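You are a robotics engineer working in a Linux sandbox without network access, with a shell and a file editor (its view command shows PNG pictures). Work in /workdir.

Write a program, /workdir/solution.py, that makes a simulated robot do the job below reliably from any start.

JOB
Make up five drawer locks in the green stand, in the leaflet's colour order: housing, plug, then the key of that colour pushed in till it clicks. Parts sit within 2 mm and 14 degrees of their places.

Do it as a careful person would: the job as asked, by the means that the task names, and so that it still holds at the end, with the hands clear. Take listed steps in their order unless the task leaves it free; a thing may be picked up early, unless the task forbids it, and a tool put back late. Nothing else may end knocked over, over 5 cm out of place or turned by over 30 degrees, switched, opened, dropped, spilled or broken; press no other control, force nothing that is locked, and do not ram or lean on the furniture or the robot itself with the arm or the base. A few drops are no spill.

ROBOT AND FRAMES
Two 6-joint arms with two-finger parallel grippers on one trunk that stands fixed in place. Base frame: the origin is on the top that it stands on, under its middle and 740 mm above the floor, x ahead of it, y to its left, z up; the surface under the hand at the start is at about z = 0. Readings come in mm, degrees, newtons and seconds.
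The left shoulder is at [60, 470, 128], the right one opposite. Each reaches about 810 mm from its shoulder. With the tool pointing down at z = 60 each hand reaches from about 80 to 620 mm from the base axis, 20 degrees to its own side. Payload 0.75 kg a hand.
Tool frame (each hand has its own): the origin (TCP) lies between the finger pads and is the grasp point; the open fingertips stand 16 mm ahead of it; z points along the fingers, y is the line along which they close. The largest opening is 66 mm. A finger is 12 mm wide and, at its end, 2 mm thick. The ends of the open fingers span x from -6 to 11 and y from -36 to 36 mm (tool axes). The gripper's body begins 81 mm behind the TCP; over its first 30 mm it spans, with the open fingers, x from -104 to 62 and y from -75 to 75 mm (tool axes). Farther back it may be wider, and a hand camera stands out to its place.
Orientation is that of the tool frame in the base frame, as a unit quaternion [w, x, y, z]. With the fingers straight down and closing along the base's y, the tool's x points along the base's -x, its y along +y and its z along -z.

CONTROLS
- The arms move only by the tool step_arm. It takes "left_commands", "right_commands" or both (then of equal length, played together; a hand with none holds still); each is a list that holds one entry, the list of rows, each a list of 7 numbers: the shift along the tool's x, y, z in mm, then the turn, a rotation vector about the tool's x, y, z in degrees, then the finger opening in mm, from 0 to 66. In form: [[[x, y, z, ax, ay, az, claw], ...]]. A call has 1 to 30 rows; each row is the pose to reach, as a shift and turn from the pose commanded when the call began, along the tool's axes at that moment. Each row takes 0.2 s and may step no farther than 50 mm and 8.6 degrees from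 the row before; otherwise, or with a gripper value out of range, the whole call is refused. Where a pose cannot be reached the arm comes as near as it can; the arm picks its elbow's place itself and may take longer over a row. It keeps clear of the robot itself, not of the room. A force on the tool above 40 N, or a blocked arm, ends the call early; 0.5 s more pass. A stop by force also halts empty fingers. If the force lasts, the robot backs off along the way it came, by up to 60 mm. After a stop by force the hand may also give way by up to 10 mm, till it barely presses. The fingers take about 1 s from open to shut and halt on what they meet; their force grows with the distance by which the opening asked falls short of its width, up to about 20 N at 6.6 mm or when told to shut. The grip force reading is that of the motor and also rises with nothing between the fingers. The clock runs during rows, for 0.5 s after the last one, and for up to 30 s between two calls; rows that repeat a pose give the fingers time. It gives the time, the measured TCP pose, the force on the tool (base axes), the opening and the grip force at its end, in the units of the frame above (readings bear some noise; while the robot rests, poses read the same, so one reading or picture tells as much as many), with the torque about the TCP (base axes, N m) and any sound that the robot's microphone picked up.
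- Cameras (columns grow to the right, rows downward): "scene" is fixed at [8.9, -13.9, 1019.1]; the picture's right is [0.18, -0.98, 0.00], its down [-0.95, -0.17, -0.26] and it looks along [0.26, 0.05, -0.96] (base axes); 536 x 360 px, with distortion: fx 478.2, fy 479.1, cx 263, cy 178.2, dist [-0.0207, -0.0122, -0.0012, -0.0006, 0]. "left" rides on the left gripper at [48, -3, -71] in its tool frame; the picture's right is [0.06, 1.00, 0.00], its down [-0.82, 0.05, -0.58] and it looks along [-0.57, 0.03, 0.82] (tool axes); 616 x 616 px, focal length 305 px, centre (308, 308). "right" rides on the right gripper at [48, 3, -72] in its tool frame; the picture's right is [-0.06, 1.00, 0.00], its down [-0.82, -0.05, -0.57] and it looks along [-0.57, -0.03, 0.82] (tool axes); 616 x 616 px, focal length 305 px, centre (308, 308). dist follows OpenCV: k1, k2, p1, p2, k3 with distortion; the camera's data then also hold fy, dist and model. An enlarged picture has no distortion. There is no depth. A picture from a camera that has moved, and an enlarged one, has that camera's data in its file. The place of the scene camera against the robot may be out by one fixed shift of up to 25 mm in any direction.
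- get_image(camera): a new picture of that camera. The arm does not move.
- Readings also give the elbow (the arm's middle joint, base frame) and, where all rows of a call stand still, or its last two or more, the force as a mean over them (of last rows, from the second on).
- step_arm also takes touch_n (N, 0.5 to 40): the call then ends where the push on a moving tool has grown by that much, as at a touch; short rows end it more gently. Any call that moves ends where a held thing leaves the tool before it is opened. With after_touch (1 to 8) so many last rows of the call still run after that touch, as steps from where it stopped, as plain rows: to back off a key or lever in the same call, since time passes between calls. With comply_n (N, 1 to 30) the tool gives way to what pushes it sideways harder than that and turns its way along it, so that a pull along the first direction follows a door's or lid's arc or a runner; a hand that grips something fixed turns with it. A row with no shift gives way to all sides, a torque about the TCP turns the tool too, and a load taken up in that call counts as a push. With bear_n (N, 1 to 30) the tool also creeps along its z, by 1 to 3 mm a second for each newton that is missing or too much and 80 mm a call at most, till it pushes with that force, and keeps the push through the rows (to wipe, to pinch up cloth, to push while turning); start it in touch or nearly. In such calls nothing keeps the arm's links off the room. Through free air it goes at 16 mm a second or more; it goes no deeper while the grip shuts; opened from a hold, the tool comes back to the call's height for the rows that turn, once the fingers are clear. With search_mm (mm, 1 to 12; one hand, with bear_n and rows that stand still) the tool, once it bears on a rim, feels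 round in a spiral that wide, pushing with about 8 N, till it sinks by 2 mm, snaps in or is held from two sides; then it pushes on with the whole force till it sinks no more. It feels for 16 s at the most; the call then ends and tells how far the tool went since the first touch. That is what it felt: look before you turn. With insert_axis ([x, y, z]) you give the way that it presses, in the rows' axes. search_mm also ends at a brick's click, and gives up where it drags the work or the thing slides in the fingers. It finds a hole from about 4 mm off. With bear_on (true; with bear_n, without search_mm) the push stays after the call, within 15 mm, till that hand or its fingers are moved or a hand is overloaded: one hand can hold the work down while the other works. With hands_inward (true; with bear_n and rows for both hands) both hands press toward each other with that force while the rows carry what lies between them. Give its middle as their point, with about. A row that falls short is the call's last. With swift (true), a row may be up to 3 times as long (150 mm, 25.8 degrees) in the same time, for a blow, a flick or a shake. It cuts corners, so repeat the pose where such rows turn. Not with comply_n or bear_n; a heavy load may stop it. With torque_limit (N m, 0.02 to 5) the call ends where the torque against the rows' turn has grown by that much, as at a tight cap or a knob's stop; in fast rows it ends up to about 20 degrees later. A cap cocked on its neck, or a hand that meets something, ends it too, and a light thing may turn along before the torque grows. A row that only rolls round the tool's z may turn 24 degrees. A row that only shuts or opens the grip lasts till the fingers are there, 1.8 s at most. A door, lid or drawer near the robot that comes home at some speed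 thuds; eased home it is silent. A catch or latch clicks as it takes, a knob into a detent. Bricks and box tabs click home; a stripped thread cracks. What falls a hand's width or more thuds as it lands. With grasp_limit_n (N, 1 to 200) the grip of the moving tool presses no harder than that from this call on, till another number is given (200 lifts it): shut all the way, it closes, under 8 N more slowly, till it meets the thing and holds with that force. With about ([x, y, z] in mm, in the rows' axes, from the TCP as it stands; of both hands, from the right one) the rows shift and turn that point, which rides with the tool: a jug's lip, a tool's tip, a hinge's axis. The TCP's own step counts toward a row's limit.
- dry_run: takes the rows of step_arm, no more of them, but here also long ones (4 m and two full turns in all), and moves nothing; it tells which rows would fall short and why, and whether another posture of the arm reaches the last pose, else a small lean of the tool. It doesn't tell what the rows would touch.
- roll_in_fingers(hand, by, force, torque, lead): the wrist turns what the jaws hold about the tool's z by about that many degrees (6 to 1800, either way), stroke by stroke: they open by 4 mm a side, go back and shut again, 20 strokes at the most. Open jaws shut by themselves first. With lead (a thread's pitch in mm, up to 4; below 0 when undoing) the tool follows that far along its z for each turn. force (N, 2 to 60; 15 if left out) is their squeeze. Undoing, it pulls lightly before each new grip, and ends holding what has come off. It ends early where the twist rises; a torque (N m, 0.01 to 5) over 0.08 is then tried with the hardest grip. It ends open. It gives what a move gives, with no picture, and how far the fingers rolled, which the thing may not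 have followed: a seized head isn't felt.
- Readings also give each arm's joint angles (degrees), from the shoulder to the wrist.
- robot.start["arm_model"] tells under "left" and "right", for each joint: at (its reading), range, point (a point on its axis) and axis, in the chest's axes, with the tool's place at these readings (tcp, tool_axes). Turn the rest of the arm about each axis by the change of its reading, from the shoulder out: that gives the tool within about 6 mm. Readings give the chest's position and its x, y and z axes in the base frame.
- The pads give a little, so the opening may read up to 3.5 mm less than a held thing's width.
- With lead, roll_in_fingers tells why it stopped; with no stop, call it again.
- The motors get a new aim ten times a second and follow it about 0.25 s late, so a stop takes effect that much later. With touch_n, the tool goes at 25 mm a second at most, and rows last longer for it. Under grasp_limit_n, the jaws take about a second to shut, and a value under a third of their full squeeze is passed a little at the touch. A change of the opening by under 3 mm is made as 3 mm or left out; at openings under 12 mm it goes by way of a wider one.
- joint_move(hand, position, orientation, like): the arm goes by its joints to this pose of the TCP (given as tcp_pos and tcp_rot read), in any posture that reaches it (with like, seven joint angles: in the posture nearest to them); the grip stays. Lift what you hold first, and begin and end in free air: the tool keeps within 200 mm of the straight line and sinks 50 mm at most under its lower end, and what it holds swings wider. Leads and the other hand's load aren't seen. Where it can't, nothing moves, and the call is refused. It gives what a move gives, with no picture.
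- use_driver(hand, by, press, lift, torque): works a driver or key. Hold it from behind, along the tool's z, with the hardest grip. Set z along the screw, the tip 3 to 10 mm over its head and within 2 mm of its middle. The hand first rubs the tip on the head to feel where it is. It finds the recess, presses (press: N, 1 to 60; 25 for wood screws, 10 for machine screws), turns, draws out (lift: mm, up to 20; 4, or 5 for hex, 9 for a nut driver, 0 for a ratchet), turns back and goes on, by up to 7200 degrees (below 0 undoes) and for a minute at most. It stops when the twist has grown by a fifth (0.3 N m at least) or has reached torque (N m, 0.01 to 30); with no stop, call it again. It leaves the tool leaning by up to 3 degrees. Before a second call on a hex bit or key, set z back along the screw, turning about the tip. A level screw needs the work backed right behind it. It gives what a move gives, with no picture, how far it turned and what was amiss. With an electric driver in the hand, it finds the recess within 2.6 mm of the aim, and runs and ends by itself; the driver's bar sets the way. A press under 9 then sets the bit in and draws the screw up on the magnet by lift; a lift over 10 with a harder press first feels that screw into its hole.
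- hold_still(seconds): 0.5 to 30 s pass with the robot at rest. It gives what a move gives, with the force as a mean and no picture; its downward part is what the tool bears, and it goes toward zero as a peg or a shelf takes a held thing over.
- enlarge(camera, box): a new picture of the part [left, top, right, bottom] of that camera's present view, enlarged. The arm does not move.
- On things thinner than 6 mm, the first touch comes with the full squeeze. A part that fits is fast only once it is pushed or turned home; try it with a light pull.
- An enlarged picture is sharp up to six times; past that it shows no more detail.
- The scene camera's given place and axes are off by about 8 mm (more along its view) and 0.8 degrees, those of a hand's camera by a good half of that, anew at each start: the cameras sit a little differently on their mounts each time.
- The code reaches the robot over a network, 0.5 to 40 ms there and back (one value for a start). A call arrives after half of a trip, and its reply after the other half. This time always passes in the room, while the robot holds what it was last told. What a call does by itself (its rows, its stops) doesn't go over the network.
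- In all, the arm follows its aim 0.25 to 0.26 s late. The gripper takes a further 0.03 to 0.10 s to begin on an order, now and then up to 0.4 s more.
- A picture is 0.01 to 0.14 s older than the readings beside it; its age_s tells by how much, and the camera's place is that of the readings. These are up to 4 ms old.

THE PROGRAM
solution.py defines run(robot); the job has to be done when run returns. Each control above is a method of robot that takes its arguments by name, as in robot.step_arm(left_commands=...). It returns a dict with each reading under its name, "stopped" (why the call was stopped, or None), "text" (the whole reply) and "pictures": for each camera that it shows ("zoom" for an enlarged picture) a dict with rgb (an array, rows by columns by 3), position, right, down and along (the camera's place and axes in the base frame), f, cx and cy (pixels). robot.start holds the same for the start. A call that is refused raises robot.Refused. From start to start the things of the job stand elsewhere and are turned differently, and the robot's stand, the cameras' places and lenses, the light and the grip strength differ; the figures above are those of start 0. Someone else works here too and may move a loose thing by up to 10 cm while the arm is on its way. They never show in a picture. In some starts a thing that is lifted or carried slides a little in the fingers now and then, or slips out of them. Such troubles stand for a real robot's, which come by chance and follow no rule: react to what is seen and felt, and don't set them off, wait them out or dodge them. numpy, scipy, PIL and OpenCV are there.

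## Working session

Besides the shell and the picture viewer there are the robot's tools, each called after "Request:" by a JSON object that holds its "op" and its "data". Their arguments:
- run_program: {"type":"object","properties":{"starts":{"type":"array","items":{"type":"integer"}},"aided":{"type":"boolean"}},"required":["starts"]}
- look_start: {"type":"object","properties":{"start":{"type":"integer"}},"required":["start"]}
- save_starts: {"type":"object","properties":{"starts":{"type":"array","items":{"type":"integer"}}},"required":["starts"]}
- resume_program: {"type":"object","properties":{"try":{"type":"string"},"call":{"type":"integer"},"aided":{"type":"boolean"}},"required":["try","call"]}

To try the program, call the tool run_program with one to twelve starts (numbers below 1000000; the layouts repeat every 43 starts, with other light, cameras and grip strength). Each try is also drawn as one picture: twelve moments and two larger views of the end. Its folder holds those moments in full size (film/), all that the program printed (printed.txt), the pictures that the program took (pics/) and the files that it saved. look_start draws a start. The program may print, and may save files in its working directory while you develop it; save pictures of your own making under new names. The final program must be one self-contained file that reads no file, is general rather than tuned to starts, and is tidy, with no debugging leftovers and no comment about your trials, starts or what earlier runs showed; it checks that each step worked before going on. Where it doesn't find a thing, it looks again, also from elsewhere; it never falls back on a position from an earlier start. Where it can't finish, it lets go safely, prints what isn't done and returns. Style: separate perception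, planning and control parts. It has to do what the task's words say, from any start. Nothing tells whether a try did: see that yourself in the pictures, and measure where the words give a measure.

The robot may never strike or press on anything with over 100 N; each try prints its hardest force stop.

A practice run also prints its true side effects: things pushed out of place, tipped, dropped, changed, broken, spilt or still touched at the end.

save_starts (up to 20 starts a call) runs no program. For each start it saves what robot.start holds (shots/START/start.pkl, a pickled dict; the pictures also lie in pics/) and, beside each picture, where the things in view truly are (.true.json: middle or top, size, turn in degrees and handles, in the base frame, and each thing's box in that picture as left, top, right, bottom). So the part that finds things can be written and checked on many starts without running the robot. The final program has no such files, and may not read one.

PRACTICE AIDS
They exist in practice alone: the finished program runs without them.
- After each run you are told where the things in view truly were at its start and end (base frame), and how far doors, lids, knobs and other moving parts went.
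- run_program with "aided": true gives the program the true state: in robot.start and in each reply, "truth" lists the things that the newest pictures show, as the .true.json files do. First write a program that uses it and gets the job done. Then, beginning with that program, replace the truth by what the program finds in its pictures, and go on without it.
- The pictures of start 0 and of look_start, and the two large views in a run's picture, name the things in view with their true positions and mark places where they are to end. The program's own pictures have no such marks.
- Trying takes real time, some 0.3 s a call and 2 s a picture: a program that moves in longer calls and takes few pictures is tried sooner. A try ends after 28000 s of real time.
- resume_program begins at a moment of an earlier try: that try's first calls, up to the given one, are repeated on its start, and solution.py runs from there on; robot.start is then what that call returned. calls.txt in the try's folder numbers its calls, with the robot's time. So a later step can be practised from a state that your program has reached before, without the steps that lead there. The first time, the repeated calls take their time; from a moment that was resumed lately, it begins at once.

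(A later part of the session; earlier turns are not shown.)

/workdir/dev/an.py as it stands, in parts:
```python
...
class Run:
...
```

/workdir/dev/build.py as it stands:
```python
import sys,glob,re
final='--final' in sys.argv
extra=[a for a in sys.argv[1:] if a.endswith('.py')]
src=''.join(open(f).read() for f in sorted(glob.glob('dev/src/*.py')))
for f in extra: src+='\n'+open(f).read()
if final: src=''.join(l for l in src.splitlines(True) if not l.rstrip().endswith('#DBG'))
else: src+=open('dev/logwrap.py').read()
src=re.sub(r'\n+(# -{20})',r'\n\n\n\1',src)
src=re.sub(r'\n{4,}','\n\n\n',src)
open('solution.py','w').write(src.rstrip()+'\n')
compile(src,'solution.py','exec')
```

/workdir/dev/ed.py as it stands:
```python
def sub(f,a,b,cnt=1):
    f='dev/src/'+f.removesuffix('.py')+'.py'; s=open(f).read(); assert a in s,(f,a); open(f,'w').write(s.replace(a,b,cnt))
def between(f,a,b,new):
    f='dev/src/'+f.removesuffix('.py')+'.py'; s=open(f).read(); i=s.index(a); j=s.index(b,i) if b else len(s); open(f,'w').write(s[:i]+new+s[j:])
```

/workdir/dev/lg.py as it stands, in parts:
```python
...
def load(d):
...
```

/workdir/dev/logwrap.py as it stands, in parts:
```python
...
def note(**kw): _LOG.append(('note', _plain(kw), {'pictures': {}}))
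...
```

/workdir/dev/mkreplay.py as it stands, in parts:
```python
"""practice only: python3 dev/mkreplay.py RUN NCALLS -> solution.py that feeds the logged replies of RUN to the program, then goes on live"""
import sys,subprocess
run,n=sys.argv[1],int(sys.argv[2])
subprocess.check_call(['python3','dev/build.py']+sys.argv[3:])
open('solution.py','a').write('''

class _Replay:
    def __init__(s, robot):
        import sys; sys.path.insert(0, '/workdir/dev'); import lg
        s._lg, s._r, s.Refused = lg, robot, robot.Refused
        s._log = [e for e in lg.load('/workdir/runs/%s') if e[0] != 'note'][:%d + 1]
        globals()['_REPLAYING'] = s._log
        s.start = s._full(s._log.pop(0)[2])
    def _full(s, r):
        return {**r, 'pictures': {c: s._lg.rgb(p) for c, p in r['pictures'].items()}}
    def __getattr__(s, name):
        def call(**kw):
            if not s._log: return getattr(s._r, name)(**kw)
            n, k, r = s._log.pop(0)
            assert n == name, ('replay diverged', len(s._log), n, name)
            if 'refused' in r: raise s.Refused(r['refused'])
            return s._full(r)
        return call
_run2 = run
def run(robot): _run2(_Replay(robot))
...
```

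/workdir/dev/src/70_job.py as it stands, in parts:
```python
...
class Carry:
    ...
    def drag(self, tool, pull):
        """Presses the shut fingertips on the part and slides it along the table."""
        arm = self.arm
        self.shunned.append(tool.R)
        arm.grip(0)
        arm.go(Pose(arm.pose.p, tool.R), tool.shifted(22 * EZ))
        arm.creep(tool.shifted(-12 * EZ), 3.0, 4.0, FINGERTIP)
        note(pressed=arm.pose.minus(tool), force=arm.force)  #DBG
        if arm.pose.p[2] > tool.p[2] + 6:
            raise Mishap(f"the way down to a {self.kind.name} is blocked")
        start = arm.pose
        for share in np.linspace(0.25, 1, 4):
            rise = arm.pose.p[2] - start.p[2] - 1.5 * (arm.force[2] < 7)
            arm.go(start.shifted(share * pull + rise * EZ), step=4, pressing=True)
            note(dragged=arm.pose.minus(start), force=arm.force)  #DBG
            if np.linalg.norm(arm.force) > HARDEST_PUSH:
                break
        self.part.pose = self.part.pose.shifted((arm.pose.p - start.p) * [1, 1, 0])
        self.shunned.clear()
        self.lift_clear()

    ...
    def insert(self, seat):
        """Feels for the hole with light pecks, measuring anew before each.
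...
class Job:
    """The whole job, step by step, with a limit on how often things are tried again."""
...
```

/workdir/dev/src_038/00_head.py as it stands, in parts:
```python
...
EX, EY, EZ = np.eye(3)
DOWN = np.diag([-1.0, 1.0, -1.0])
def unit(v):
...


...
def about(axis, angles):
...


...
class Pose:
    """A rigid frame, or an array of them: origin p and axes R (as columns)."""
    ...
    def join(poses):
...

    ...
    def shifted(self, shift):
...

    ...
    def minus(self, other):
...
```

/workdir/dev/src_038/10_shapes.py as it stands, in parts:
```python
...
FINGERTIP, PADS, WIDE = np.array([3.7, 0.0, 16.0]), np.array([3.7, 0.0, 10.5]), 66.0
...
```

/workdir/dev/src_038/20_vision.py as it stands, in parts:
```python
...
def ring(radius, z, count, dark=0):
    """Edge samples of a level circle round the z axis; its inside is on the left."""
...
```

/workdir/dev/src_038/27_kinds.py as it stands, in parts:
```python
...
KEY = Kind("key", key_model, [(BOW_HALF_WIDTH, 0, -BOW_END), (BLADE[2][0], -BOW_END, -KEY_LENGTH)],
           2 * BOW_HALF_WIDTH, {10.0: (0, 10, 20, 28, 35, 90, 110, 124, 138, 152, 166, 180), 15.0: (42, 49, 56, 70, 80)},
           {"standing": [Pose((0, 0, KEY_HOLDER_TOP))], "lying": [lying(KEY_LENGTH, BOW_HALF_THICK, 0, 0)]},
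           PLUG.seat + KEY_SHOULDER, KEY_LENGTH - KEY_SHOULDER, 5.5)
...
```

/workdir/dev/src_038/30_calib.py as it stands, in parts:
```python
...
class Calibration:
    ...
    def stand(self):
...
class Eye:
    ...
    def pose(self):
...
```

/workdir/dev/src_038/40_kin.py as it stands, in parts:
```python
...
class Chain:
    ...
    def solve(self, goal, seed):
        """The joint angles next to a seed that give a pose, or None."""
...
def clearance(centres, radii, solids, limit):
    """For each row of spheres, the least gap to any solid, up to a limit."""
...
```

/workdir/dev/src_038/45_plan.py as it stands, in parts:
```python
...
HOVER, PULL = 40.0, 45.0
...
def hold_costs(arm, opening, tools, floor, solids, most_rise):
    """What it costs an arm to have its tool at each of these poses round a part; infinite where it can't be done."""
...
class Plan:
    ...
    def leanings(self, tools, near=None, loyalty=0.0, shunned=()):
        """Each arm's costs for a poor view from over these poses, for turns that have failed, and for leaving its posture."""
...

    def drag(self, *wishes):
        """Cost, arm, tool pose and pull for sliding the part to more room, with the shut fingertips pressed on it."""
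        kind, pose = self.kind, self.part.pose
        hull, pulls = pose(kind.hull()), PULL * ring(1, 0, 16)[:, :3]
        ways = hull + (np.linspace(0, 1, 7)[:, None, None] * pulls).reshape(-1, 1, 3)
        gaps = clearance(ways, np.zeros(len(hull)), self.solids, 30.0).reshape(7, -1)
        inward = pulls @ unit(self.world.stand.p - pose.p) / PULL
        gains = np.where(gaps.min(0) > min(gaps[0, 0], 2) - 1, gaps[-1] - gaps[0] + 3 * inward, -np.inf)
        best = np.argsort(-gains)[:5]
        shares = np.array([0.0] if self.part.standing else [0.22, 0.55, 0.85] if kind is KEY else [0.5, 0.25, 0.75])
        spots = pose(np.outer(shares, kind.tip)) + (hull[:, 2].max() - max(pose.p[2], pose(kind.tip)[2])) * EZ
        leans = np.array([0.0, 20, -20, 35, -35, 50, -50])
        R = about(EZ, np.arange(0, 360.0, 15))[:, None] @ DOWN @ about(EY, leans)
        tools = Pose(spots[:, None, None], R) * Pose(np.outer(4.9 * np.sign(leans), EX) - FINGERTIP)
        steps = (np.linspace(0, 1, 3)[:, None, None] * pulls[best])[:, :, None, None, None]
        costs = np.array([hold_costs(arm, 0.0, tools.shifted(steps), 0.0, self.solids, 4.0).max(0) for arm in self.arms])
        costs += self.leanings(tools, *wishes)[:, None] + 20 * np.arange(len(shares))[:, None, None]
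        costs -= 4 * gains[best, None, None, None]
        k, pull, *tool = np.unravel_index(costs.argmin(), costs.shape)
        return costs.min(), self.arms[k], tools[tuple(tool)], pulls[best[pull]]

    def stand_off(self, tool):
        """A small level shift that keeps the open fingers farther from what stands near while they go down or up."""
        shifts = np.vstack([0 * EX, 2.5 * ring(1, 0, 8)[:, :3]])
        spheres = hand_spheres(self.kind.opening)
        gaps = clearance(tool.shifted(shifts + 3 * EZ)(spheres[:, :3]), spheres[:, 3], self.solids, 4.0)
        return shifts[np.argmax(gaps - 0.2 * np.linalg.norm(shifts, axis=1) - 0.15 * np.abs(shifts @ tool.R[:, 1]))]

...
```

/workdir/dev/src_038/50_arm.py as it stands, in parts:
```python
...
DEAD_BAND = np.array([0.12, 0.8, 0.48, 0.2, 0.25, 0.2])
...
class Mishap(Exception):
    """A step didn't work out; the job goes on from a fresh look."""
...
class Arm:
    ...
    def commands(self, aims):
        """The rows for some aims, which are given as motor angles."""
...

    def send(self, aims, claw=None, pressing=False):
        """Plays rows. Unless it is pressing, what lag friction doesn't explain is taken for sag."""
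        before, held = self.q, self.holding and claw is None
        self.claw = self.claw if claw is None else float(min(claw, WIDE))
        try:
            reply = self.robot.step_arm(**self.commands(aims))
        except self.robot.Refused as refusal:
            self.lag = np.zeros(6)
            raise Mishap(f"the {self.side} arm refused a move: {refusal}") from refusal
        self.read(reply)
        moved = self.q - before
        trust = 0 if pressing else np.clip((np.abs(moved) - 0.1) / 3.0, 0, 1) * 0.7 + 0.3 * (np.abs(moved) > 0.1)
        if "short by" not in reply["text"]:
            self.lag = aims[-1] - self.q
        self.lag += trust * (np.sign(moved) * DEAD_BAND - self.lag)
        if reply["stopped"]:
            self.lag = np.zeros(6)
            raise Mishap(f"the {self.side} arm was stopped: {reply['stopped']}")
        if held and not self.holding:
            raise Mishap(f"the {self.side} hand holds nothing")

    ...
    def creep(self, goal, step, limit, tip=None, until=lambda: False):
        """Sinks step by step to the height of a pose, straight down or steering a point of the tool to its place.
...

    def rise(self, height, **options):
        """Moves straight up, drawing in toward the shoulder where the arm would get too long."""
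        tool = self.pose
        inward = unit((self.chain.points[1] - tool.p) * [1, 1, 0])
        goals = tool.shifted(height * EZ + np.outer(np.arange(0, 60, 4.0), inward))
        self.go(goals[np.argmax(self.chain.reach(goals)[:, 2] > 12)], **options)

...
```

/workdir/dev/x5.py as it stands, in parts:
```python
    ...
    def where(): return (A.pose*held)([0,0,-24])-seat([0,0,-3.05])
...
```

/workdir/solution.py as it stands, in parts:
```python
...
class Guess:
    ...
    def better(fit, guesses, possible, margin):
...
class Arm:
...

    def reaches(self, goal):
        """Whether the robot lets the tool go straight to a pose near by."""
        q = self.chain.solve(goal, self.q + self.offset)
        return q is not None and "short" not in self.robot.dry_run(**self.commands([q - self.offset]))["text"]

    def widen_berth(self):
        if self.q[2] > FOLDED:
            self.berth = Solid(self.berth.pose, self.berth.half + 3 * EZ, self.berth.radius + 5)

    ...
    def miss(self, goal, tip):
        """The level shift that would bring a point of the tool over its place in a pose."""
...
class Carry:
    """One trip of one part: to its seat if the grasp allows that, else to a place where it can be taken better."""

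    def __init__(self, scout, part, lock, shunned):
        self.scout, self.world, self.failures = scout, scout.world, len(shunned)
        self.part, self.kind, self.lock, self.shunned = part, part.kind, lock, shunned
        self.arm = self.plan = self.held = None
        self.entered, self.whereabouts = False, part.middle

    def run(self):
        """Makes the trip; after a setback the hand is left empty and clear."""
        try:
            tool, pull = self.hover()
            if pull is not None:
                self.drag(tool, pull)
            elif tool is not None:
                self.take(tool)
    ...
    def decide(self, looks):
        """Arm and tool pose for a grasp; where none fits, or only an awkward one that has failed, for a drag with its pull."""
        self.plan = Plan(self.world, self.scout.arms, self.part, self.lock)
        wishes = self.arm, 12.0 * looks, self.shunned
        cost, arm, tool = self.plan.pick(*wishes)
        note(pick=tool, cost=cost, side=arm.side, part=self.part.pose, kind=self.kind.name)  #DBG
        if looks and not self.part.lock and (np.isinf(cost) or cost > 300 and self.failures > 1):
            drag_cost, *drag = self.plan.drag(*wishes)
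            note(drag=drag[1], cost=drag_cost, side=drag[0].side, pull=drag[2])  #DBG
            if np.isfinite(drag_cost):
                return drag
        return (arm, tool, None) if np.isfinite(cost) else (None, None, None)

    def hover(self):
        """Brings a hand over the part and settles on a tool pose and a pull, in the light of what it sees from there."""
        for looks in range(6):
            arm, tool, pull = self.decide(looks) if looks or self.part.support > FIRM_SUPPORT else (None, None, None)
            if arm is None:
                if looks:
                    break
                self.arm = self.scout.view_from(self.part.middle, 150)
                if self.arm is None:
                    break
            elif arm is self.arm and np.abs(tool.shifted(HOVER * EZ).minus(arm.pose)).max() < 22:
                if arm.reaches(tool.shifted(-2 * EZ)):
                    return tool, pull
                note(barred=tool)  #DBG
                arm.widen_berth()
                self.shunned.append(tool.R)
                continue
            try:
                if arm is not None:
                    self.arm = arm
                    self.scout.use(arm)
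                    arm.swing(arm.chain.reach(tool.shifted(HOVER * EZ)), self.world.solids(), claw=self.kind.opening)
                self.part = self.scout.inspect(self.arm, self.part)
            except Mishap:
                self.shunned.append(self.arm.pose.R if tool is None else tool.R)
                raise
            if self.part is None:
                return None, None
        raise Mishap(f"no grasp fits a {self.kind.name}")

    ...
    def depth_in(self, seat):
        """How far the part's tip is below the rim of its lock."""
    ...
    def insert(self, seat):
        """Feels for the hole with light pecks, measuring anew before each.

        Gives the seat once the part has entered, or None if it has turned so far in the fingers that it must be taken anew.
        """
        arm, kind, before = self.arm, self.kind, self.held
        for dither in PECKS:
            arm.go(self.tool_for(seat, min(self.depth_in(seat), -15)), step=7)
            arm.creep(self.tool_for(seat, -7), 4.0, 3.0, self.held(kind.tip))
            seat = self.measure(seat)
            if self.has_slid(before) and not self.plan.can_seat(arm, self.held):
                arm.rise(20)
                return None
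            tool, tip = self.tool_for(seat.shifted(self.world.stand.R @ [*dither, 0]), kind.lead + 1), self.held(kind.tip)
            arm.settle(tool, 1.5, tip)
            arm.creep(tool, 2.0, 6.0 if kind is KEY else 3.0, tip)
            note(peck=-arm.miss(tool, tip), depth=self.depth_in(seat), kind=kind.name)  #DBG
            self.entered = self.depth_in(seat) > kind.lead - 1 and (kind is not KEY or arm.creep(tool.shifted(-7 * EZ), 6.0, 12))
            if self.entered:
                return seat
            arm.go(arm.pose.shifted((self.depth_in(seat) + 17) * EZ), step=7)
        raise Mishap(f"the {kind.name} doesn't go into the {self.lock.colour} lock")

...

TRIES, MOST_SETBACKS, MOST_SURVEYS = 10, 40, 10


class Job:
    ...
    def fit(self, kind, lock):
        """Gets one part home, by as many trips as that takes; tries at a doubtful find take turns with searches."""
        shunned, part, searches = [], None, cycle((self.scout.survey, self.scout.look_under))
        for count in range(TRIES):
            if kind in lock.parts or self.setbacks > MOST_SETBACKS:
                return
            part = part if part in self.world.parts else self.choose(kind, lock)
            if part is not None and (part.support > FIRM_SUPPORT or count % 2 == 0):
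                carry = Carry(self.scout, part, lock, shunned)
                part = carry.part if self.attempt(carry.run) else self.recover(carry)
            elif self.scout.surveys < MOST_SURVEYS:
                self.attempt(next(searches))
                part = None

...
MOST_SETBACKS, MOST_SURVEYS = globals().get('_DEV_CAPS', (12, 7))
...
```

```bash
cd /workdir && export OMP_NUM_THREADS=1 OPENBLAS_NUM_THREADS=1 && python3 - <<'E'
import sys; sys.path.insert(0,'dev')
from ed import *
sub('50_arm','def send(self, aims, claw=None, pressing=False):','def send(self, aims, claw=None, pressing=False, **options):')
sub('50_arm','self.robot.step_arm(**self.commands(aims))','self.robot.step_arm(**self.commands(aims), **options)')
sub('50_arm','''    def rise(self, height''','''    def wipe(self, shift, push):
        """Slides the tool along a level line while the robot keeps it pressed down with so many N."""
        tool = self.pose
        path = [self.chain.solve(tool.shifted(share * shift), self.q + self.offset) for share in np.linspace(0, 1, 24)]
        if any(q is None for q in path):
            raise Mishap(f"the {self.side} arm can't reach that far")
        self.send(np.array(path) - self.offset + self.lag, pressing=True, bear_n=push, insert_axis=(-tool.R[2]).tolist())
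        self.lag = np.clip(self.lag, -DEAD_BAND, DEAD_BAND)

    def rise(self, height''')
between('70_job','''        for share in np.linspace(0.25, 1, 4):''','''        self.part.pose = self.part.pose.shifted((arm.pose.p - start.p)''','''        arm.wipe(pull, 5)
        note(dragged=arm.pose.minus(start), force=arm.force)  #DBG
''')
E
sed -n 68,90p dev/src/70_job.py; python3 dev/mkreplay.py 038_start461 435; grep -n "^43[4-7]\b" runs/038_start461/calls.txt | cut -c1-150; head -3 runs/038_start461/calls.txt | cut -c1-150
```

```text
                self.shunned.append(self.arm.pose.R if tool is None else tool.R)
                raise
            if self.part is None:
                return None, None
        raise Mishap(f"no grasp fits a {self.kind.name}")

    def drag(self, tool, pull):
        """Presses the shut fingertips on the part and slides it along the table."""
        arm = self.arm
        self.shunned.append(tool.R)
        arm.grip(0)
        arm.go(Pose(arm.pose.p, tool.R), tool.shifted(22 * EZ))
        arm.creep(tool.shifted(-12 * EZ), 3.0, 4.0, FINGERTIP)
        note(pressed=arm.pose.minus(tool), force=arm.force)  #DBG
        if arm.pose.p[2] > tool.p[2] + 6:
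            raise Mishap(f"the way down to a {self.kind.name} is blocked")
        start = arm.pose
        arm.wipe(pull, 5)
        note(dragged=arm.pose.minus(start), force=arm.force)  #DBG
        self.part.pose = self.part.pose.shifted((arm.pose.p - start.p) * [1, 1, 0])
        self.shunned.clear()
        self.lift_clear()

434:434 540.3 s step_arm
435:435 540.4 s enlarge
436:436 543.2 s dry_run
437:437 544.8 s step_arm
1 1.8 s step_arm
2 5.3 s step_arm
3 7.0 s step_arm
```

```bash
cd /workdir && cat > dev/x_stop.py <<'E'
_fit = Job.fit
def _fit_once(self, kind, lock):
    if self.setbacks > 99: return
    _fit(self, kind, lock)
    if not _REPLAYING: self.setbacks = 100
Job.fit = _fit_once
E
cat dev/logwrap.py | head -40; python3 dev/mkreplay.py 038_start461 435 dev/x_stop.py
```

```text
_LOG = []
def _plain(x):
    if isinstance(x, Pose): return ('POSE', x.p, x.R)
    if isinstance(x, (list, tuple)): return type(x)(_plain(a) for a in x)
    if isinstance(x, dict): return {k: _plain(a) for k, a in x.items()}
    return x
def note(**kw): _LOG.append(('note', _plain(kw), {'pictures': {}}))
class _Logged:
    def __init__(s, robot):
        s._r = robot; s.start = robot.start; s.Refused = robot.Refused; s.log = _LOG
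        s._add('start', {}, robot.start)
    def _add(s, name, kw, r):
        o = {k: v for k, v in r.items() if k != 'pictures'}
        o['pictures'] = {c: {k: v for k, v in p.items() if k != 'rgb'} for c, p in r.get('pictures', {}).items()}
        s.log.append((name, kw, o))
    def __getattr__(s, name):
        f = getattr(s._r, name)
        def call(**kw):
            try:
                r = f(**kw)
            except s.Refused as e:
                s.log.append((name, kw, {'refused': str(e), 'pictures': {}})); raise
            s._add(name, kw, r); return r
        return call
MOST_SETBACKS, MOST_SURVEYS = globals().get('_DEV_CAPS', (12, 7))
_run = run
def run(robot):
    import pickle
    del _LOG[:]
    try:
        _run(_Logged(robot))
    finally:
        pickle.dump(_LOG, open('log.pkl', 'wb'))
```

Request:
{"op": "resume_program", "data": {"try": "038_start461", "call": 435, "aided": true}}

```text
start 461: the program ran to its end; ended at 774 s after 120 calls; force stops 0; side effects: none; picture: runs/039_start461/film.png
truly, at the start (base frame, mm): drawer lock housing middle [157.0, 182.0, 12.0], turned 104.0 degrees; green-capped plug middle [150.0, 371.0, 7.0], turned -174.0 degrees; drawer lock housing middle [248.0, 184.0, 12.0], turned -89.0 degrees; blue-capped plug middle [297.0, 205.0, 17.0], turned -64.0 degrees; drawer lock housing middle [124.0, 320.0, 12.0], turned 77.0 degrees; white-capped plug middle [201.0, 418.0, 7.0], turned -1.0 degrees; drawer lock housing middle [261.0, 437.0, 12.0], turned 6.0 degrees; red-capped plug middle [318.0, 95.0, 17.0], turned -94.0 degrees; drawer lock housing middle [368.0, 255.0, 12.0], turned -95.0 degrees; yellow-capped plug middle [103.0, 251.0, 17.0], turned -68.0 degrees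; green key middle [141.0, -230.0, 31.0], turned -78.0 degrees; blue key middle [164.0, -336.0, 31.0], turned -78.0 degrees; white key middle [148.0, -266.0, 31.0], turned -78.0 degrees; red key middle [133.0, -195.0, 31.0], turned -78.0 degrees; yellow key middle [156.0, -301.0, 31.0], turned -78.0 degrees; sealed carton middle [570.0, -446.0, 98.0], turned -91.0 degrees
truly, at the end (base frame, mm): drawer lock housing middle [215.0, -80.0, 35.0], turned 90.0 degrees; green-capped plug middle [153.0, 373.0, 7.0], turned 21.0 degrees; drawer lock housing middle [215.0, -30.0, 35.0], turned -88.0 degrees; blue-capped plug middle [297.0, 205.0, 17.0], turned -64.0 degrees; drawer lock housing middle [215.0, 70.0, 35.0], turned 90.0 degrees; white-capped plug middle [201.0, 418.0, 7.0], turned -1.0 degrees; drawer lock housing middle [215.0, 120.0, 35.0], turned 89.0 degrees; red-capped plug middle [318.0, 95.0, 17.0], turned -94.0 degrees; drawer lock housing middle [215.0, 20.0, 35.0], turned 90.0 degrees; yellow-capped plug middle [103.0, 251.0, 17.0], turned -68.0 degrees; green key middle [141.0, -230.0, 31.0], turned -78.0 degrees; blue key middle [164.0, -336.0, 31.0], turned -78.0 degrees; white key middle [148.0, -266.0, 31.0], turned -78.0 degrees; red key middle [133.0, -195.0, 31.0], turned -78.0 degrees; yellow key middle [156.0, -301.0, 31.0], turned -78.0 degrees; plug holder middle [281.0, 309.0, 12.0], turned -85.0 degrees
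the way down to a plug is blocked
the way down to a plug is blocked
the left arm was stopped: stopped in row 3 (left hand): the held thing left the tool; the commanded pose is now the measured one
Not done: the plug of the green lock, the key of the green lock, the plug of the blue lock, the key of the blue lock, the plug of the white lock, the key of the white lock, the plug of the red lock, the key of the red lock, the plug of the yellow lock, the key of the yellow lock
```

```bash
cd /workdir && export OMP_NUM_THREADS=1 OPENBLAS_NUM_THREADS=1 && python3 dev/tl.py runs/039_start461 1160 1700 2>&1 | cut -c1-260 | head -24; python3 - <<'E'
import sys; sys.path.insert(0,'dev')
from an import *
R=Run('runs/039_start461')
k=0
for i,(n,kw,r) in enumerate(R.log):
    if n=='step_arm' and 'bear_n' in kw:
        t=r['text']; print(i, r['left_tcp_pos'], r['left_contact_force'], [l for l in t.split('\n') if not l.startswith(('left_','right_','chest','time'))][:3])
    if n!='note' and i>1160:
        for t in r.get('truth',[]):
            if 'green-c' in t['name'] and t['centre']!=k: k=t['centre']; print('   ',i,t['centre'],t.get('turn'))
E
```

```text
saw[pg57/2 pw50/86] 
1161 c433 t533 PICK plug l cinf (147.7 359.1 9.8) lean5 DRAG l c-91 lean35(-25.0 -37.4) S73 saw[pg56/2] 
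1173 c435 t540 PICK plug l cinf (148.2 359.1 8.0) lean4 DRAG l c-114 lean35(-25.0 -37.4) press(-0.3 0.1 -0.3)11N dr(-24.8 -31.1 -11.4)2N 
1197 c448 t586 PICK plug l c132 (123.4 328.0 8.0) lean37 S68 saw[pg49/40] 
1211 c450 t591 PICK plug l cinf (149.0 358.8 7.4) lean3 DRAG l c-92 lean35(-25.0 -37.4) S73 saw[pg55/1] 
1225 c452 t596 PICK plug l cinf (148.4 358.5 7.6) lean3 DRAG l c-117 lean35(-25.0 -37.4) press(-0.2 -0.6 -0.9)16N dr(-23.5 -28.6 -12.3)13N 
1249 c465 t617 PICK plug l c137 (124.9 329.9 7.6) lean31 S77 saw[pg55/36] 
1259 c467 t622 PICK plug l cinf (147.1 358.1 7.4) lean3 DRAG l c-96 lean35(-25.0 -37.4) S64 saw[pg62/1] 
1271 c469 t627 PICK plug l cinf (146.8 358.6 7.6) lean3 DRAG l c-118 lean35(-25.0 -37.4) press(0.8 0.1 -1.2)28N dr(-24.5 -31.2 -11.4)2N 
1297 c483 t649 PICK plug l c133 (122.3 327.4 7.6) lean38 S70 saw[pg51/41] 
1310 c485 t654 PICK plug l cinf (149.2 358.5 7.5) lean3 DRAG l c-92 lean35(-25.0 -37.4) S69 saw[pg60/1] 
1324 c487 t658 PICK plug l cinf (148.7 358.4 8.8) lean3 DRAG l c-120 lean35(-25.0 -37.4) press(0.5 0.6 -2.0)21N dr(-25.6 -30.3 -12.2)8N 
1350 c501 t682 PICK plug l c129 (123.1 328.1 8.8) lean38 S79 saw[pg57/38] 
1361 c503 t686 PICK plug l cinf (145.6 358.1 7.5) lean3 DRAG l c-91 lean35(-25.0 -37.4) S61 saw[pg57/2] 
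1371 c505 t692 PICK plug l cinf (145.2 358.0 9.0) lean4 DRAG l c-112 lean35(-25.0 -37.4) press(-0.5 0.3 -1.8)18N dr(-22.2 -27.9 -12.4)9N 
1397 c519 t712 PICK plug l c128 (123.0 330.1 9.0) lean37 S79 saw[pg53/36] 
1408 c521 t716 PICK plug l cinf (145.8 357.9 7.5) lean3 DRAG l c-91 lean35(-25.0 -37.4) S58 saw[pg59/2] 
1419 c523 t722 PICK plug l cinf (145.1 358.2 9.0) lean4 DRAG l c-112 lean35(-25.0 -37.4) press(-0.9 -0.0 -2.0)23N dr(-21.3 -27.8 -12.6)13N 
1443 c536 t741 PICK plug l c127 (123.8 330.4 9.0) lean37 S79 saw[pg55/36] 
1453 c538 t745 PICK plug l cinf (145.9 358.2 7.5) lean3 DRAG l c-91 lean35(-25.0 -37.4) S50 saw[pg60/1] 
1464 c540 t750 PICK plug l cinf (145.5 358.4 8.6) lean3 DRAG l c-112 lean35(-25.0 -37.4) press(-0.6 0.4 -2.2)22N dr(-22.7 -31.3 -11.9)10N 
    1163 [154.0, 375.0, 7.0] None
1193 [129.9, 331.9, 11.4] [-1.3, 2.9, 2.1] ["left joints allow a turn about the tool's z of: [180.0, -160.0]"]
    1193 [155.0, 374.0, 7.0] None
1245 [129.2, 331.8, 9.6] [0.2, 9.0, 13.3] ["left joints allow a turn about the tool's z of: [180.0, -170.0]"]
    1245 [153.0, 374.0, 7.0] None
    1290 [154.0, 374.0, 6.0] None
1293 [127.8, 329.9, 10.3] [-2.4, 3.2, 2.1] ["left joints allow a turn about the tool's z of: [180.0, -170.0]"]
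    1293 [155.0, 374.0, 7.0] None
    1341 [156.0, 374.0, 7.0] None
    1343 [155.0, 374.0, 7.0] None
1346 [128.3, 331.1, 10.0] [-0.5, 7.1, 8.5] ["left joints allow a turn about the tool's z of: [180.0, -170.0]"]
    1346 [152.0, 374.0, 7.0] None
    1388 [153.0, 374.0, 7.0] None
1393 [127.5, 332.8, 10.0] [2.0, 9.8, 8.8] ["left joints allow a turn about the tool's z of: [180.0, -170.0]"]
    1393 [152.0, 374.0, 7.0] None
    1434 [153.0, 374.0, 7.0] None
1439 [127.9, 332.9, 9.3] [2.1, 9.0, 13.1] ["left joints allow a turn about the tool's z of: [180.0, -170.0]"]
    1439 [152.0, 374.0, 7.0] None
    1481 [153.0, 374.0, 7.0] None
1486 [127.2, 329.9, 9.9] [-0.3, 6.9, 10.0] ["left joints allow a turn about the tool's z of: [180.0, -170.0]"]
    1486 [153.0, 373.0, 7.0] None
```

```bash
cd /workdir && export OMP_NUM_THREADS=1 OPENBLAS_NUM_THREADS=1 && sed -n 1,75p dev/src/27_kinds.py; python3 - <<'E'
import json,glob
for k in (31,74):
    for f in glob.glob('shots/%d/pics/*scene.true.json'%k):
        print(k,[(t['name'][:8],t['centre'],t['tilt']) for t in json.load(open(f))['things'] if 'capped' in t['name']])
E
```

```text
# ---------------------------------------------------------------- perception: kinds of parts and the state of the table

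OPENING_MARGIN, SEAT_TOLERANCE = 9.0, 2.0
# Grades of how well a picture bears out a part, and the colour misfit past which it can't have that colour.
LEAST_SUPPORT, DOUBTFUL_SUPPORT, FIRM_SUPPORT, SURE_SUPPORT, WORST_MISFIT = 0.3, 0.37, 0.42, 0.5, 1.5


class Kind:
    """What is known of one kind of part.

    rests are its poses on a level support at the origin, by name; drums fill it, as radius, top and bottom;
    width is what the fingers hold, holds are the depths under its top at which they may, each with their leans to its axis;
    seat is the height of its top over the stand when it is home, entry how far it then reaches into what takes it,
    and lead the depth past which it can no longer catch on the rim.
    """

    def __init__(self, name, model, drums, width, holds, rests, seat, entry, lead):
        self.name, self.model, self.drums, self.width, self.holds = name, model, drums, width, holds
        self.rests, self.seat, self.entry, self.lead = rests, seat, entry, lead
        self.length, self.opening = -drums[-1][2], width + OPENING_MARGIN
        self.middle, self.tip = -EZ * self.length / 2, -EZ * self.length

    def rim(self, seat):
        """The height of the opening that takes the part."""
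        return seat.p[2] - self.length + self.entry

    def hull(self, margin=0.0):
        """Points whose convex hull takes in the part."""
        if self is KEY:
            return np.array([(x * (BOW_HALF_THICK + margin), y * (r + margin), z) for x in (1, -1) for y in (1, -1)
                             for r, top, bottom in self.drums for z in (top + margin, bottom - margin)])
        return np.vstack([ring(r + margin, z, 16)[:, :3]
                          for r, top, bottom in self.drums for z in (top + margin, bottom - margin)])

    def solids(self, pose):
        return [block(pose, (-BOW_HALF_THICK, -r, bottom), (BOW_HALF_THICK, r, top)) if self is KEY else
                Solid(pose * Pose((0, 0, (top + bottom) / 2)), (0, 0, (top - bottom) / 2), r) for r, top, bottom in self.drums]


def lying(length, height, slope, roll):
    """A part on its side, with its middle at that height and its top toward +x."""
    return Pose((0, 0, height), about(EY, 90.0 - slope) @ about(EZ, roll)) * Pose((0, 0, length / 2))


FROM_TOP, FROM_SIDE, FROM_TIP = (0, 10, 20, 28, 35, 42, 49, 56, 70, 90), (75, 90, 105), (90, 110, 124, 131, 138, 145)
HOUSING = Kind("housing", housing_model, [(FLANGE_RADIUS, 0, -FLANGE_THICK), (HOUSING_RADIUS, -FLANGE_THICK, -HOUSING_LENGTH)],
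               2 * FLANGE_RADIUS, {1.7: FROM_TOP, 12.0: FROM_SIDE, 19.0: FROM_TIP},
               {"standing": [Pose((0, 0, HOUSING_LENGTH))], "inverted": [Pose(R=DOWN)],
                "lying": [lying(HOUSING_LENGTH, *rest) for rest in ((10.0, 8, 0), (10.5, 5, 60), (10.5, 5, 120))]},
               FLANGE_THICK, HOUSING_LENGTH - FLANGE_THICK, 4.5)
PLUG = Kind("plug", plug_model, [(CAP_RADIUS, 0, -PLUG_BODY_END), (3.8, -PLUG_BODY_END, -PLUG_LENGTH)],
            2 * CAP_RADIUS, {1.7: FROM_TOP, 14.0: FROM_SIDE, 24.0: FROM_TIP},
            {"standing": [upright(0, 0, PLUG_LENGTH, yaw) for yaw in (0, 180)], "inverted": [Pose(R=DOWN)],
             "lying": [lying(PLUG_LENGTH, *rest) for rest in ((6.7, 3, 0), (7.4, 0, 90), (6.7, 3, 180), (7.4, 0, 270))]},
            HOUSING.seat + CAP_THICK, PLUG_LENGTH - CAP_THICK, 10.5)
KEY = Kind("key", key_model, [(BOW_HALF_WIDTH, 0, -BOW_END), (BLADE[2][0], -BOW_END, -KEY_LENGTH)],
           2 * BOW_HALF_WIDTH, {10.0: (0, 10, 20, 28, 35, 90, 110, 124, 138, 152, 166, 180), 15.0: (42, 49, 56, 70, 80)},
           {"standing": [Pose((0, 0, KEY_HOLDER_TOP))], "lying": [lying(KEY_LENGTH, BOW_HALF_THICK, 0, 0)]},
           PLUG.seat + KEY_SHOULDER, KEY_LENGTH - KEY_SHOULDER, 5.5)
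KINDS = (HOUSING, PLUG, KEY)


class Part:
    """A part as it was seen.

    misfits tell how unlike each colour it looked, support how sure the find is, and lock where it sticks, if anywhere.
    """

    def __init__(self, kind, pose, misfits=None, support=1.0, lock=None):
        self.kind, self.pose, self.support, self.lock = kind, pose, support, lock
        self.misfits = misfits or {colour: 9.0 * (colour != lock.colour) for colour in COLOURS}
        self.colour = lock.colour if lock else None

31 [('green-ca', [150.0, 371.0, 7.0], 87), ('blue-cap', [297.0, 205.0, 17.0], 0), ('white-ca', [201.0, 418.0, 7.0], 87), ('red-capp', [318.0, 95.0, 17.0], 0), ('yellow-c', [103.0, 251.0, 17.0], 0)]
```

```bash
cd /workdir && export OMP_NUM_THREADS=1 OPENBLAS_NUM_THREADS=1 && python3 - <<'E'
import sys; sys.path.insert(0,'dev')
from ed import *
between('45_plan','''    def drag(self, *wishes):''','''    def stand_off(self, tool):''','''    def drag_spots(self, ways):
        """For each level way, where the fingertips may bear to slide the part along it: on top, or behind one that would roll."""
        kind, pose = self.kind, self.part.pose
        if kind is KEY or self.part.standing:
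            spots = pose(np.outer([0.0] if self.part.standing else [0.22, 0.55, 0.85], kind.tip)) + 0 * ways[:, None]
        else:
            along, across = np.abs(ways @ pose.R[:, 2]), np.linalg.norm(np.cross(ways, pose.R[:, 2]), axis=1)
            rim = 0.5 / np.maximum(along / kind.length, across / kind.width)
            spots = self.part.middle - (rim[:, None] + [1.0, -2.5])[..., None] * ways[:, None]
        return spots + (pose(kind.hull())[:, 2].max() - max(pose.p[2], pose(kind.tip)[2])) * EZ

    def drag(self, *wishes):
        """Cost, arm, tool pose and pull for sliding the part to more room with the shut fingertips, flat side first."""
        hull, ways = self.part.pose(self.kind.hull()), ring(1, 0, 16)[:, :3]
        passed = hull + (np.linspace(0, PULL, 7)[:, None, None] * ways).reshape(-1, 1, 3)
        gaps = clearance(passed, np.zeros(len(hull)), self.solids, 30.0).reshape(7, -1)
        inward = ways @ unit(self.world.stand.p - self.part.pose.p)
        gains = np.where(gaps.min(0) > min(gaps[0, 0], 2) - 1, gaps[-1] - gaps[0] + 3 * inward, -np.inf)
        best = np.argsort(-gains)[:5]
        ways, spots, leans = ways[best], self.drag_spots(ways[best]), np.array([0.0, 20, -20, 35, -35, 50, -50])
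        R = about(EZ, np.arange(0, 360.0, 15))[:, None] @ DOWN @ about(EY, leans)
        tools = Pose(spots[:, :, None, None], R) * Pose(np.outer(4.9 * np.sign(leans), EX) - FINGERTIP)
        steps = (np.linspace(0, PULL, 3)[:, None, None] * ways)[:, :, None, None, None]
        costs = np.array([hold_costs(arm, 0.0, tools.shifted(steps), 0.0, self.solids, 4.0).max(0) for arm in self.arms])
        costs += self.leanings(tools, *wishes) + 20 * np.arange(spots.shape[1])[:, None, None]
        costs -= 4 * gains[best, None, None, None] + 20 * np.abs((tools.R[..., 1] * ways[:, None, None, None]).sum(-1))
        k, *best = np.unravel_index(costs.argmin(), costs.shape)
        return costs.min(), self.arms[k], tools[tuple(best)], PULL * ways[best[0]]

''')
sub('70_job','"""Presses the shut fingertips on the part and slides it along the table."""','"""Sets the shut fingertips down on the part or behind it, and slides it along the table."""')
sub('70_job','arm.creep(tool.shifted(-12 * EZ), 3.0, 4.0, FINGERTIP)','arm.creep(tool.shifted(-8 * EZ), 3.0, 4.0, FINGERTIP)')
E
sed -n 1,80p dev/src/00_head.py | grep -n "class Pose" -A42 | head -70; python3 dev/mkreplay.py 038_start461 431 dev/x_stop.py
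```

```text
62:class Pose:
63-    """A rigid frame, or an array of them: origin p and axes R (as columns)."""
64-
65-    def __init__(self, p=(0, 0, 0), R=np.eye(3)):
66-        self.p, self.R = np.array(p, float), np.array(R, float)
67-        if self.p.shape != self.R.shape[:-1]:
68-            self.p, self.R = self.p + 0 * self.R[..., 0], self.R + 0 * self.p[..., None]
69-
70-    @staticmethod
71-    def join(poses):
72-        return Pose(np.vstack([pose.p.reshape(-1, 3) for pose in poses]), np.vstack([pose.R.reshape(-1, 3, 3) for pose in poses]))
73-
74-    def __getitem__(self, index):
75-        return Pose(self.p[index], self.R[index])
76-
77-    def __len__(self):
78-        return len(self.p)
79-
80-    def __bool__(self):
```

Request:
{"op": "resume_program", "data": {"try": "038_start461", "call": 431, "aided": true}}

```text
start 461: the program ran to its end; ended at 700 s after 118 calls; force stops 0; side effects: none; picture: runs/040_start461/film.png
truly, at the start (base frame, mm): drawer lock housing middle [157.0, 182.0, 12.0], turned 104.0 degrees; green-capped plug middle [150.0, 371.0, 7.0], turned -174.0 degrees; drawer lock housing middle [248.0, 184.0, 12.0], turned -89.0 degrees; blue-capped plug middle [297.0, 205.0, 17.0], turned -64.0 degrees; drawer lock housing middle [124.0, 320.0, 12.0], turned 77.0 degrees; white-capped plug middle [201.0, 418.0, 7.0], turned -1.0 degrees; drawer lock housing middle [261.0, 437.0, 12.0], turned 6.0 degrees; red-capped plug middle [318.0, 95.0, 17.0], turned -94.0 degrees; drawer lock housing middle [368.0, 255.0, 12.0], turned -95.0 degrees; yellow-capped plug middle [103.0, 251.0, 17.0], turned -68.0 degrees; green key middle [141.0, -230.0, 31.0], turned -78.0 degrees; blue key middle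 [164.0, -336.0, 31.0], turned -78.0 degrees; white key middle [148.0, -266.0, 31.0], turned -78.0 degrees; red key middle [133.0, -195.0, 31.0], turned -78.0 degrees; yellow key middle [156.0, -301.0, 31.0], turned -78.0 degrees; sealed carton middle [570.0, -446.0, 98.0], turned -91.0 degrees
truly, at the end (base frame, mm): drawer lock housing middle [215.0, -80.0, 35.0], turned 90.0 degrees; green-capped plug middle [215.0, 120.0, 34.0], turned -90.0 degrees; drawer lock housing middle [215.0, -30.0, 35.0], turned -88.0 degrees; blue-capped plug middle [297.0, 205.0, 17.0], turned -64.0 degrees; drawer lock housing middle [215.0, 70.0, 35.0], turned 90.0 degrees; white-capped plug middle [201.0, 418.0, 7.0], turned -1.0 degrees; drawer lock housing middle [215.0, 120.0, 35.0], turned 90.0 degrees; red-capped plug middle [318.0, 95.0, 17.0], turned -94.0 degrees; drawer lock housing middle [215.0, 20.0, 35.0], turned 90.0 degrees; yellow-capped plug middle [103.0, 251.0, 17.0], turned -68.0 degrees; green key middle [141.0, -230.0, 31.0], turned -78.0 degrees; blue key middle [164.0, -336.0, 31.0], turned -78.0 degrees; white key middle [148.0, -266.0, 31.0], turned -78.0 degrees; red key middle [133.0, -195.0, 31.0], turned -78.0 degrees; yellow key middle [156.0, -301.0, 31.0], turned -78.0 degrees; plug holder middle [281.0, 309.0, 12.0], turned -85.0 degrees
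the way down to a plug is blocked
the way down to a plug is blocked
the left arm was stopped: stopped in row 3 (left hand): the held thing left the tool; the commanded pose is now the measured one
a plug is no longer where it was seen
Not done: the key of the green lock, the plug of the blue lock, the key of the blue lock, the plug of the white lock, the key of the white lock, the plug of the red lock, the key of the red lock, the plug of the yellow lock, the key of the yellow lock
```

```bash
cd /workdir && export OMP_NUM_THREADS=1 OPENBLAS_NUM_THREADS=1 && cat > dev/t65.py <<'E'
from an import *
R=Run(sys.argv[1]); k=0; lo=int(sys.argv[2]); hi=int(sys.argv[3])
for i,(n,kw,r) in enumerate(R.log):
    if n!='note' and lo<i<hi:
        for t in r.get('truth',[]):
            if sys.argv[4] in t['name'] and (k==0 or np.abs(np.subtract(t['centre'],k)).max()>2): k=t['centre']; print('  ',i,t['centre'],t['tilt'],end='')
E
python3 dev/tl.py runs/040_start461 1160 1700 2>&1 | cut -c1-260 | head -24; python3 dev/t65.py runs/040_start461 1160 1500 green-c
```

```text
1160 c433 t549 PICK plug l cinf (147.7 358.9 9.9) lean5 DRAG l c-100 lean35(-25.0 -37.4) S84 saw[] 
1171 !!a plug is no longer where it was seen 
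1243 SURVEY 10 parts 3 boards 
1244 c457 t569 PICK plug l cinf (147.8 359.1 8.6) lean7 S69 saw[pg56/1 pw52/84] 
1258 c459 t581 PICK plug l cinf (147.7 358.8 9.9) lean5 DRAG l c-85 lean35(-25.0 -37.4) S81 saw[pg49/1] 
1268 c461 t589 PICK plug l cinf (148.6 358.9 9.8) lean6 DRAG l c-109 lean35(-25.0 -37.4) press(-0.5 0.2 -6.4)26N dr(-22.0 -27.8 -8.0)8N 
1298 c477 t611 PICK plug l c129 (126.6 331.1 9.8) lean28 S70 saw[pg47/15] 
1306 c479 t614 PICK plug l c132 (120.8 344.6 7.4) lean31 2nd42(-0.3 -0.1 -0.3) g(-0.0 -0.3 1.4) H49(0.5 0.0 -1.1 -15.7 -1.7 -10.1) REST(110.0 140.0 33.0) c115 H57 down(1.7 4.1 -0.0) 
1359 c508 t651 PICK plug l c40 (111.8 144.1 33.1) lean1 saw[pg74/3] 
1368 c510 t656 PICK plug l c28 (112.7 146.7 33.0) lean1 2nd64(-0.3 0.1 -0.5) g(0.5 -1.2 -1.7) H61 SEAT c44 H62 S65 H65 S63 peck11.7(-0.2 -1.0) drv7.7 S58 IN76/78(0.0 0.5 -2.0 0.1) 
   1162 [154.0, 375.0, 7.0] 87   1294 [126.0, 362.0, 7.0] 87   1335 [124.0, 359.0, 33.0] 86   1336 [124.0, 360.0, 55.0] 86   1341 [118.0, 142.0, 42.0] 1   1345 [118.0, 145.0, 20.0] 2   1348 [118.0, 146.0, 17.0] 2   1391 [119.0, 147.0, 40.0] 2   1392 [120.0, 147.0, 61.0] 2   1397 [214.0, 118.0, 86.0] 0   1403 [214.0, 120.0, 82.0] 1   1405 [215.0, 120.0, 77.0] 1   1407 [215.0, 120.0, 72.0] 0   1415 [213.0, 119.0, 68.0] 0   1417 [214.0, 120.0, 65.0] 0   1419 [216.0, 121.0, 61.0] 0   1423 [214.0, 120.0, 56.0] 0   1427 [215.0, 120.0, 53.0] 1   1430 [215.0, 119.0, 48.0] 0   1432 [215.0, 119.0, 43.0] 0   1438 [215.0, 120.0, 34.0] 0
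```

```bash
cd /workdir && export OMP_NUM_THREADS=1 OPENBLAS_NUM_THREADS=1 && cat > dev/t66.py <<'E'
from an import *
import glob
for d in sorted(glob.glob('runs/03[123678]_start*')):
    R=Run(d); pick=None; out=[]
    for i,(n,kw,r) in enumerate(R.log):
        if n=='note' and 'pick' in kw: pick=(i,kw); state='hover'
        elif pick and n=='dry_run': state='go'
        elif pick and n=='note' and 'drag' in kw: pick=None
        elif pick and n=='note' and ('mishap' in kw or 'driven' in kw or 'down' in kw):
            c=pick[1]['cost']
            if c>230 and state=='go': out.append('%s%d@%d:%s'%(pick[1]['kind'][0],c,pick[0],kw['mishap'][4:22] if 'mishap' in kw else 'OK'))
            pick=None
    if out: print(d[5:],' | '.join(out))
E
python3 dev/t66.py; python3 dev/pv.py runs/040_start461 1170 1267 1305
```

```text
031_start14 k368@1832:OK
037_start456 h409@766:housing sits badly
038_start461 p568@769:way down to a plug | p518@877:way down to a plug | p535@1005:left arm was stopp | p391@1356:OK
```

View /workdir/view/m1.png

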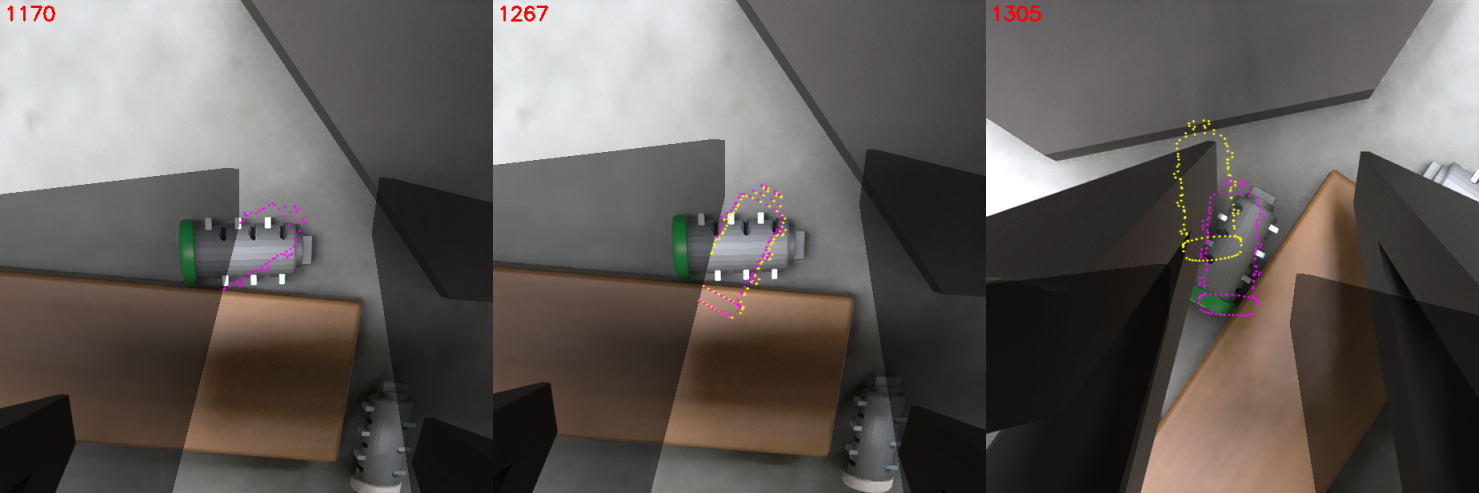

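```bash
cd /workdir && export OMP_NUM_THREADS=1 OPENBLAS_NUM_THREADS=1 && python3 - <<'E'
import sys; sys.path.insert(0,'dev')
from ed import *
sub('70_job','''    """One trip of one part: to its seat if the grasp allows that, else to a place where it can be taken better."""

    def __init__(self, scout, part, lock, shunned):
        self.scout, self.world, self.failures = scout, scout.world, len(shunned)
''','''    """One trip of one part: to its seat if the grasp allows that, else to a place where it can be taken better.

    shunned are turns of the tool that have failed with it; rather than take a grasp that costs over the budget, it is dragged.
    """

    def __init__(self, scout, part, lock, shunned, budget):
        self.scout, self.world, self.budget = scout, scout.world, budget
''')
sub('70_job','''        """Arm and tool pose for a grasp; where none fits, or only an awkward one that has failed, for a drag with its pull."""''',
'''        """Arm and tool pose for a grasp; where none fits, or only an awkward one, for a drag with its pull."""''')
sub('70_job','''(np.isinf(cost) or cost > 300 and self.failures > 1):''','''cost >= self.budget:''')
sub('70_job','''                if arm.reaches(tool.shifted(-2 * EZ)):''','''                if arm.reaches(tool.shifted(self.plan.stand_off(tool) - 2 * EZ), tool.shifted(-2 * EZ)):''')
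between('50_arm','''    def reaches(self, goal):''','''    def widen_berth''','''    def reaches(self, *goals):
        """Whether the robot lets the tool go straight through some poses near by."""
        path = [self.chain.solve(goal, self.q + self.offset) for goal in goals]
        return all(q is not None for q in path) and "short" not in self.robot.dry_run(**self.commands(path - self.offset))["text"]

''')
sub('70_job','''            self.entered = self.depth_in(seat) > kind.lead - 1 and (kind is not KEY or arm.creep(tool.shifted(-7 * EZ), 6.0, 12))
''','''            sunk = self.depth_in(seat) > kind.lead - 1 and np.linalg.norm(arm.miss(tool, tip)) < 4
            self.entered = sunk and (kind is not KEY or arm.creep(tool.shifted(-7 * EZ), 6.0, 12))
''')
sub('70_job','''Carry(self.scout, part, lock, shunned)''','''Carry(self.scout, part, lock, shunned, BUDGETS[count % len(BUDGETS)])''')
sub('70_job','''TRIES, MOST_SETBACKS, MOST_SURVEYS = 10, 40, 10
''','''TRIES, MOST_SETBACKS, MOST_SURVEYS = 12, 40, 10
# The most that a grasp may cost, try after try: awkward grasps and drags take turns.
BUDGETS = 450.0, 300.0, np.inf
''')
E
python3 dev/build.py; awk 'length>130 && !/#DBG/' solution.py | head
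```

```text
(no output)
```

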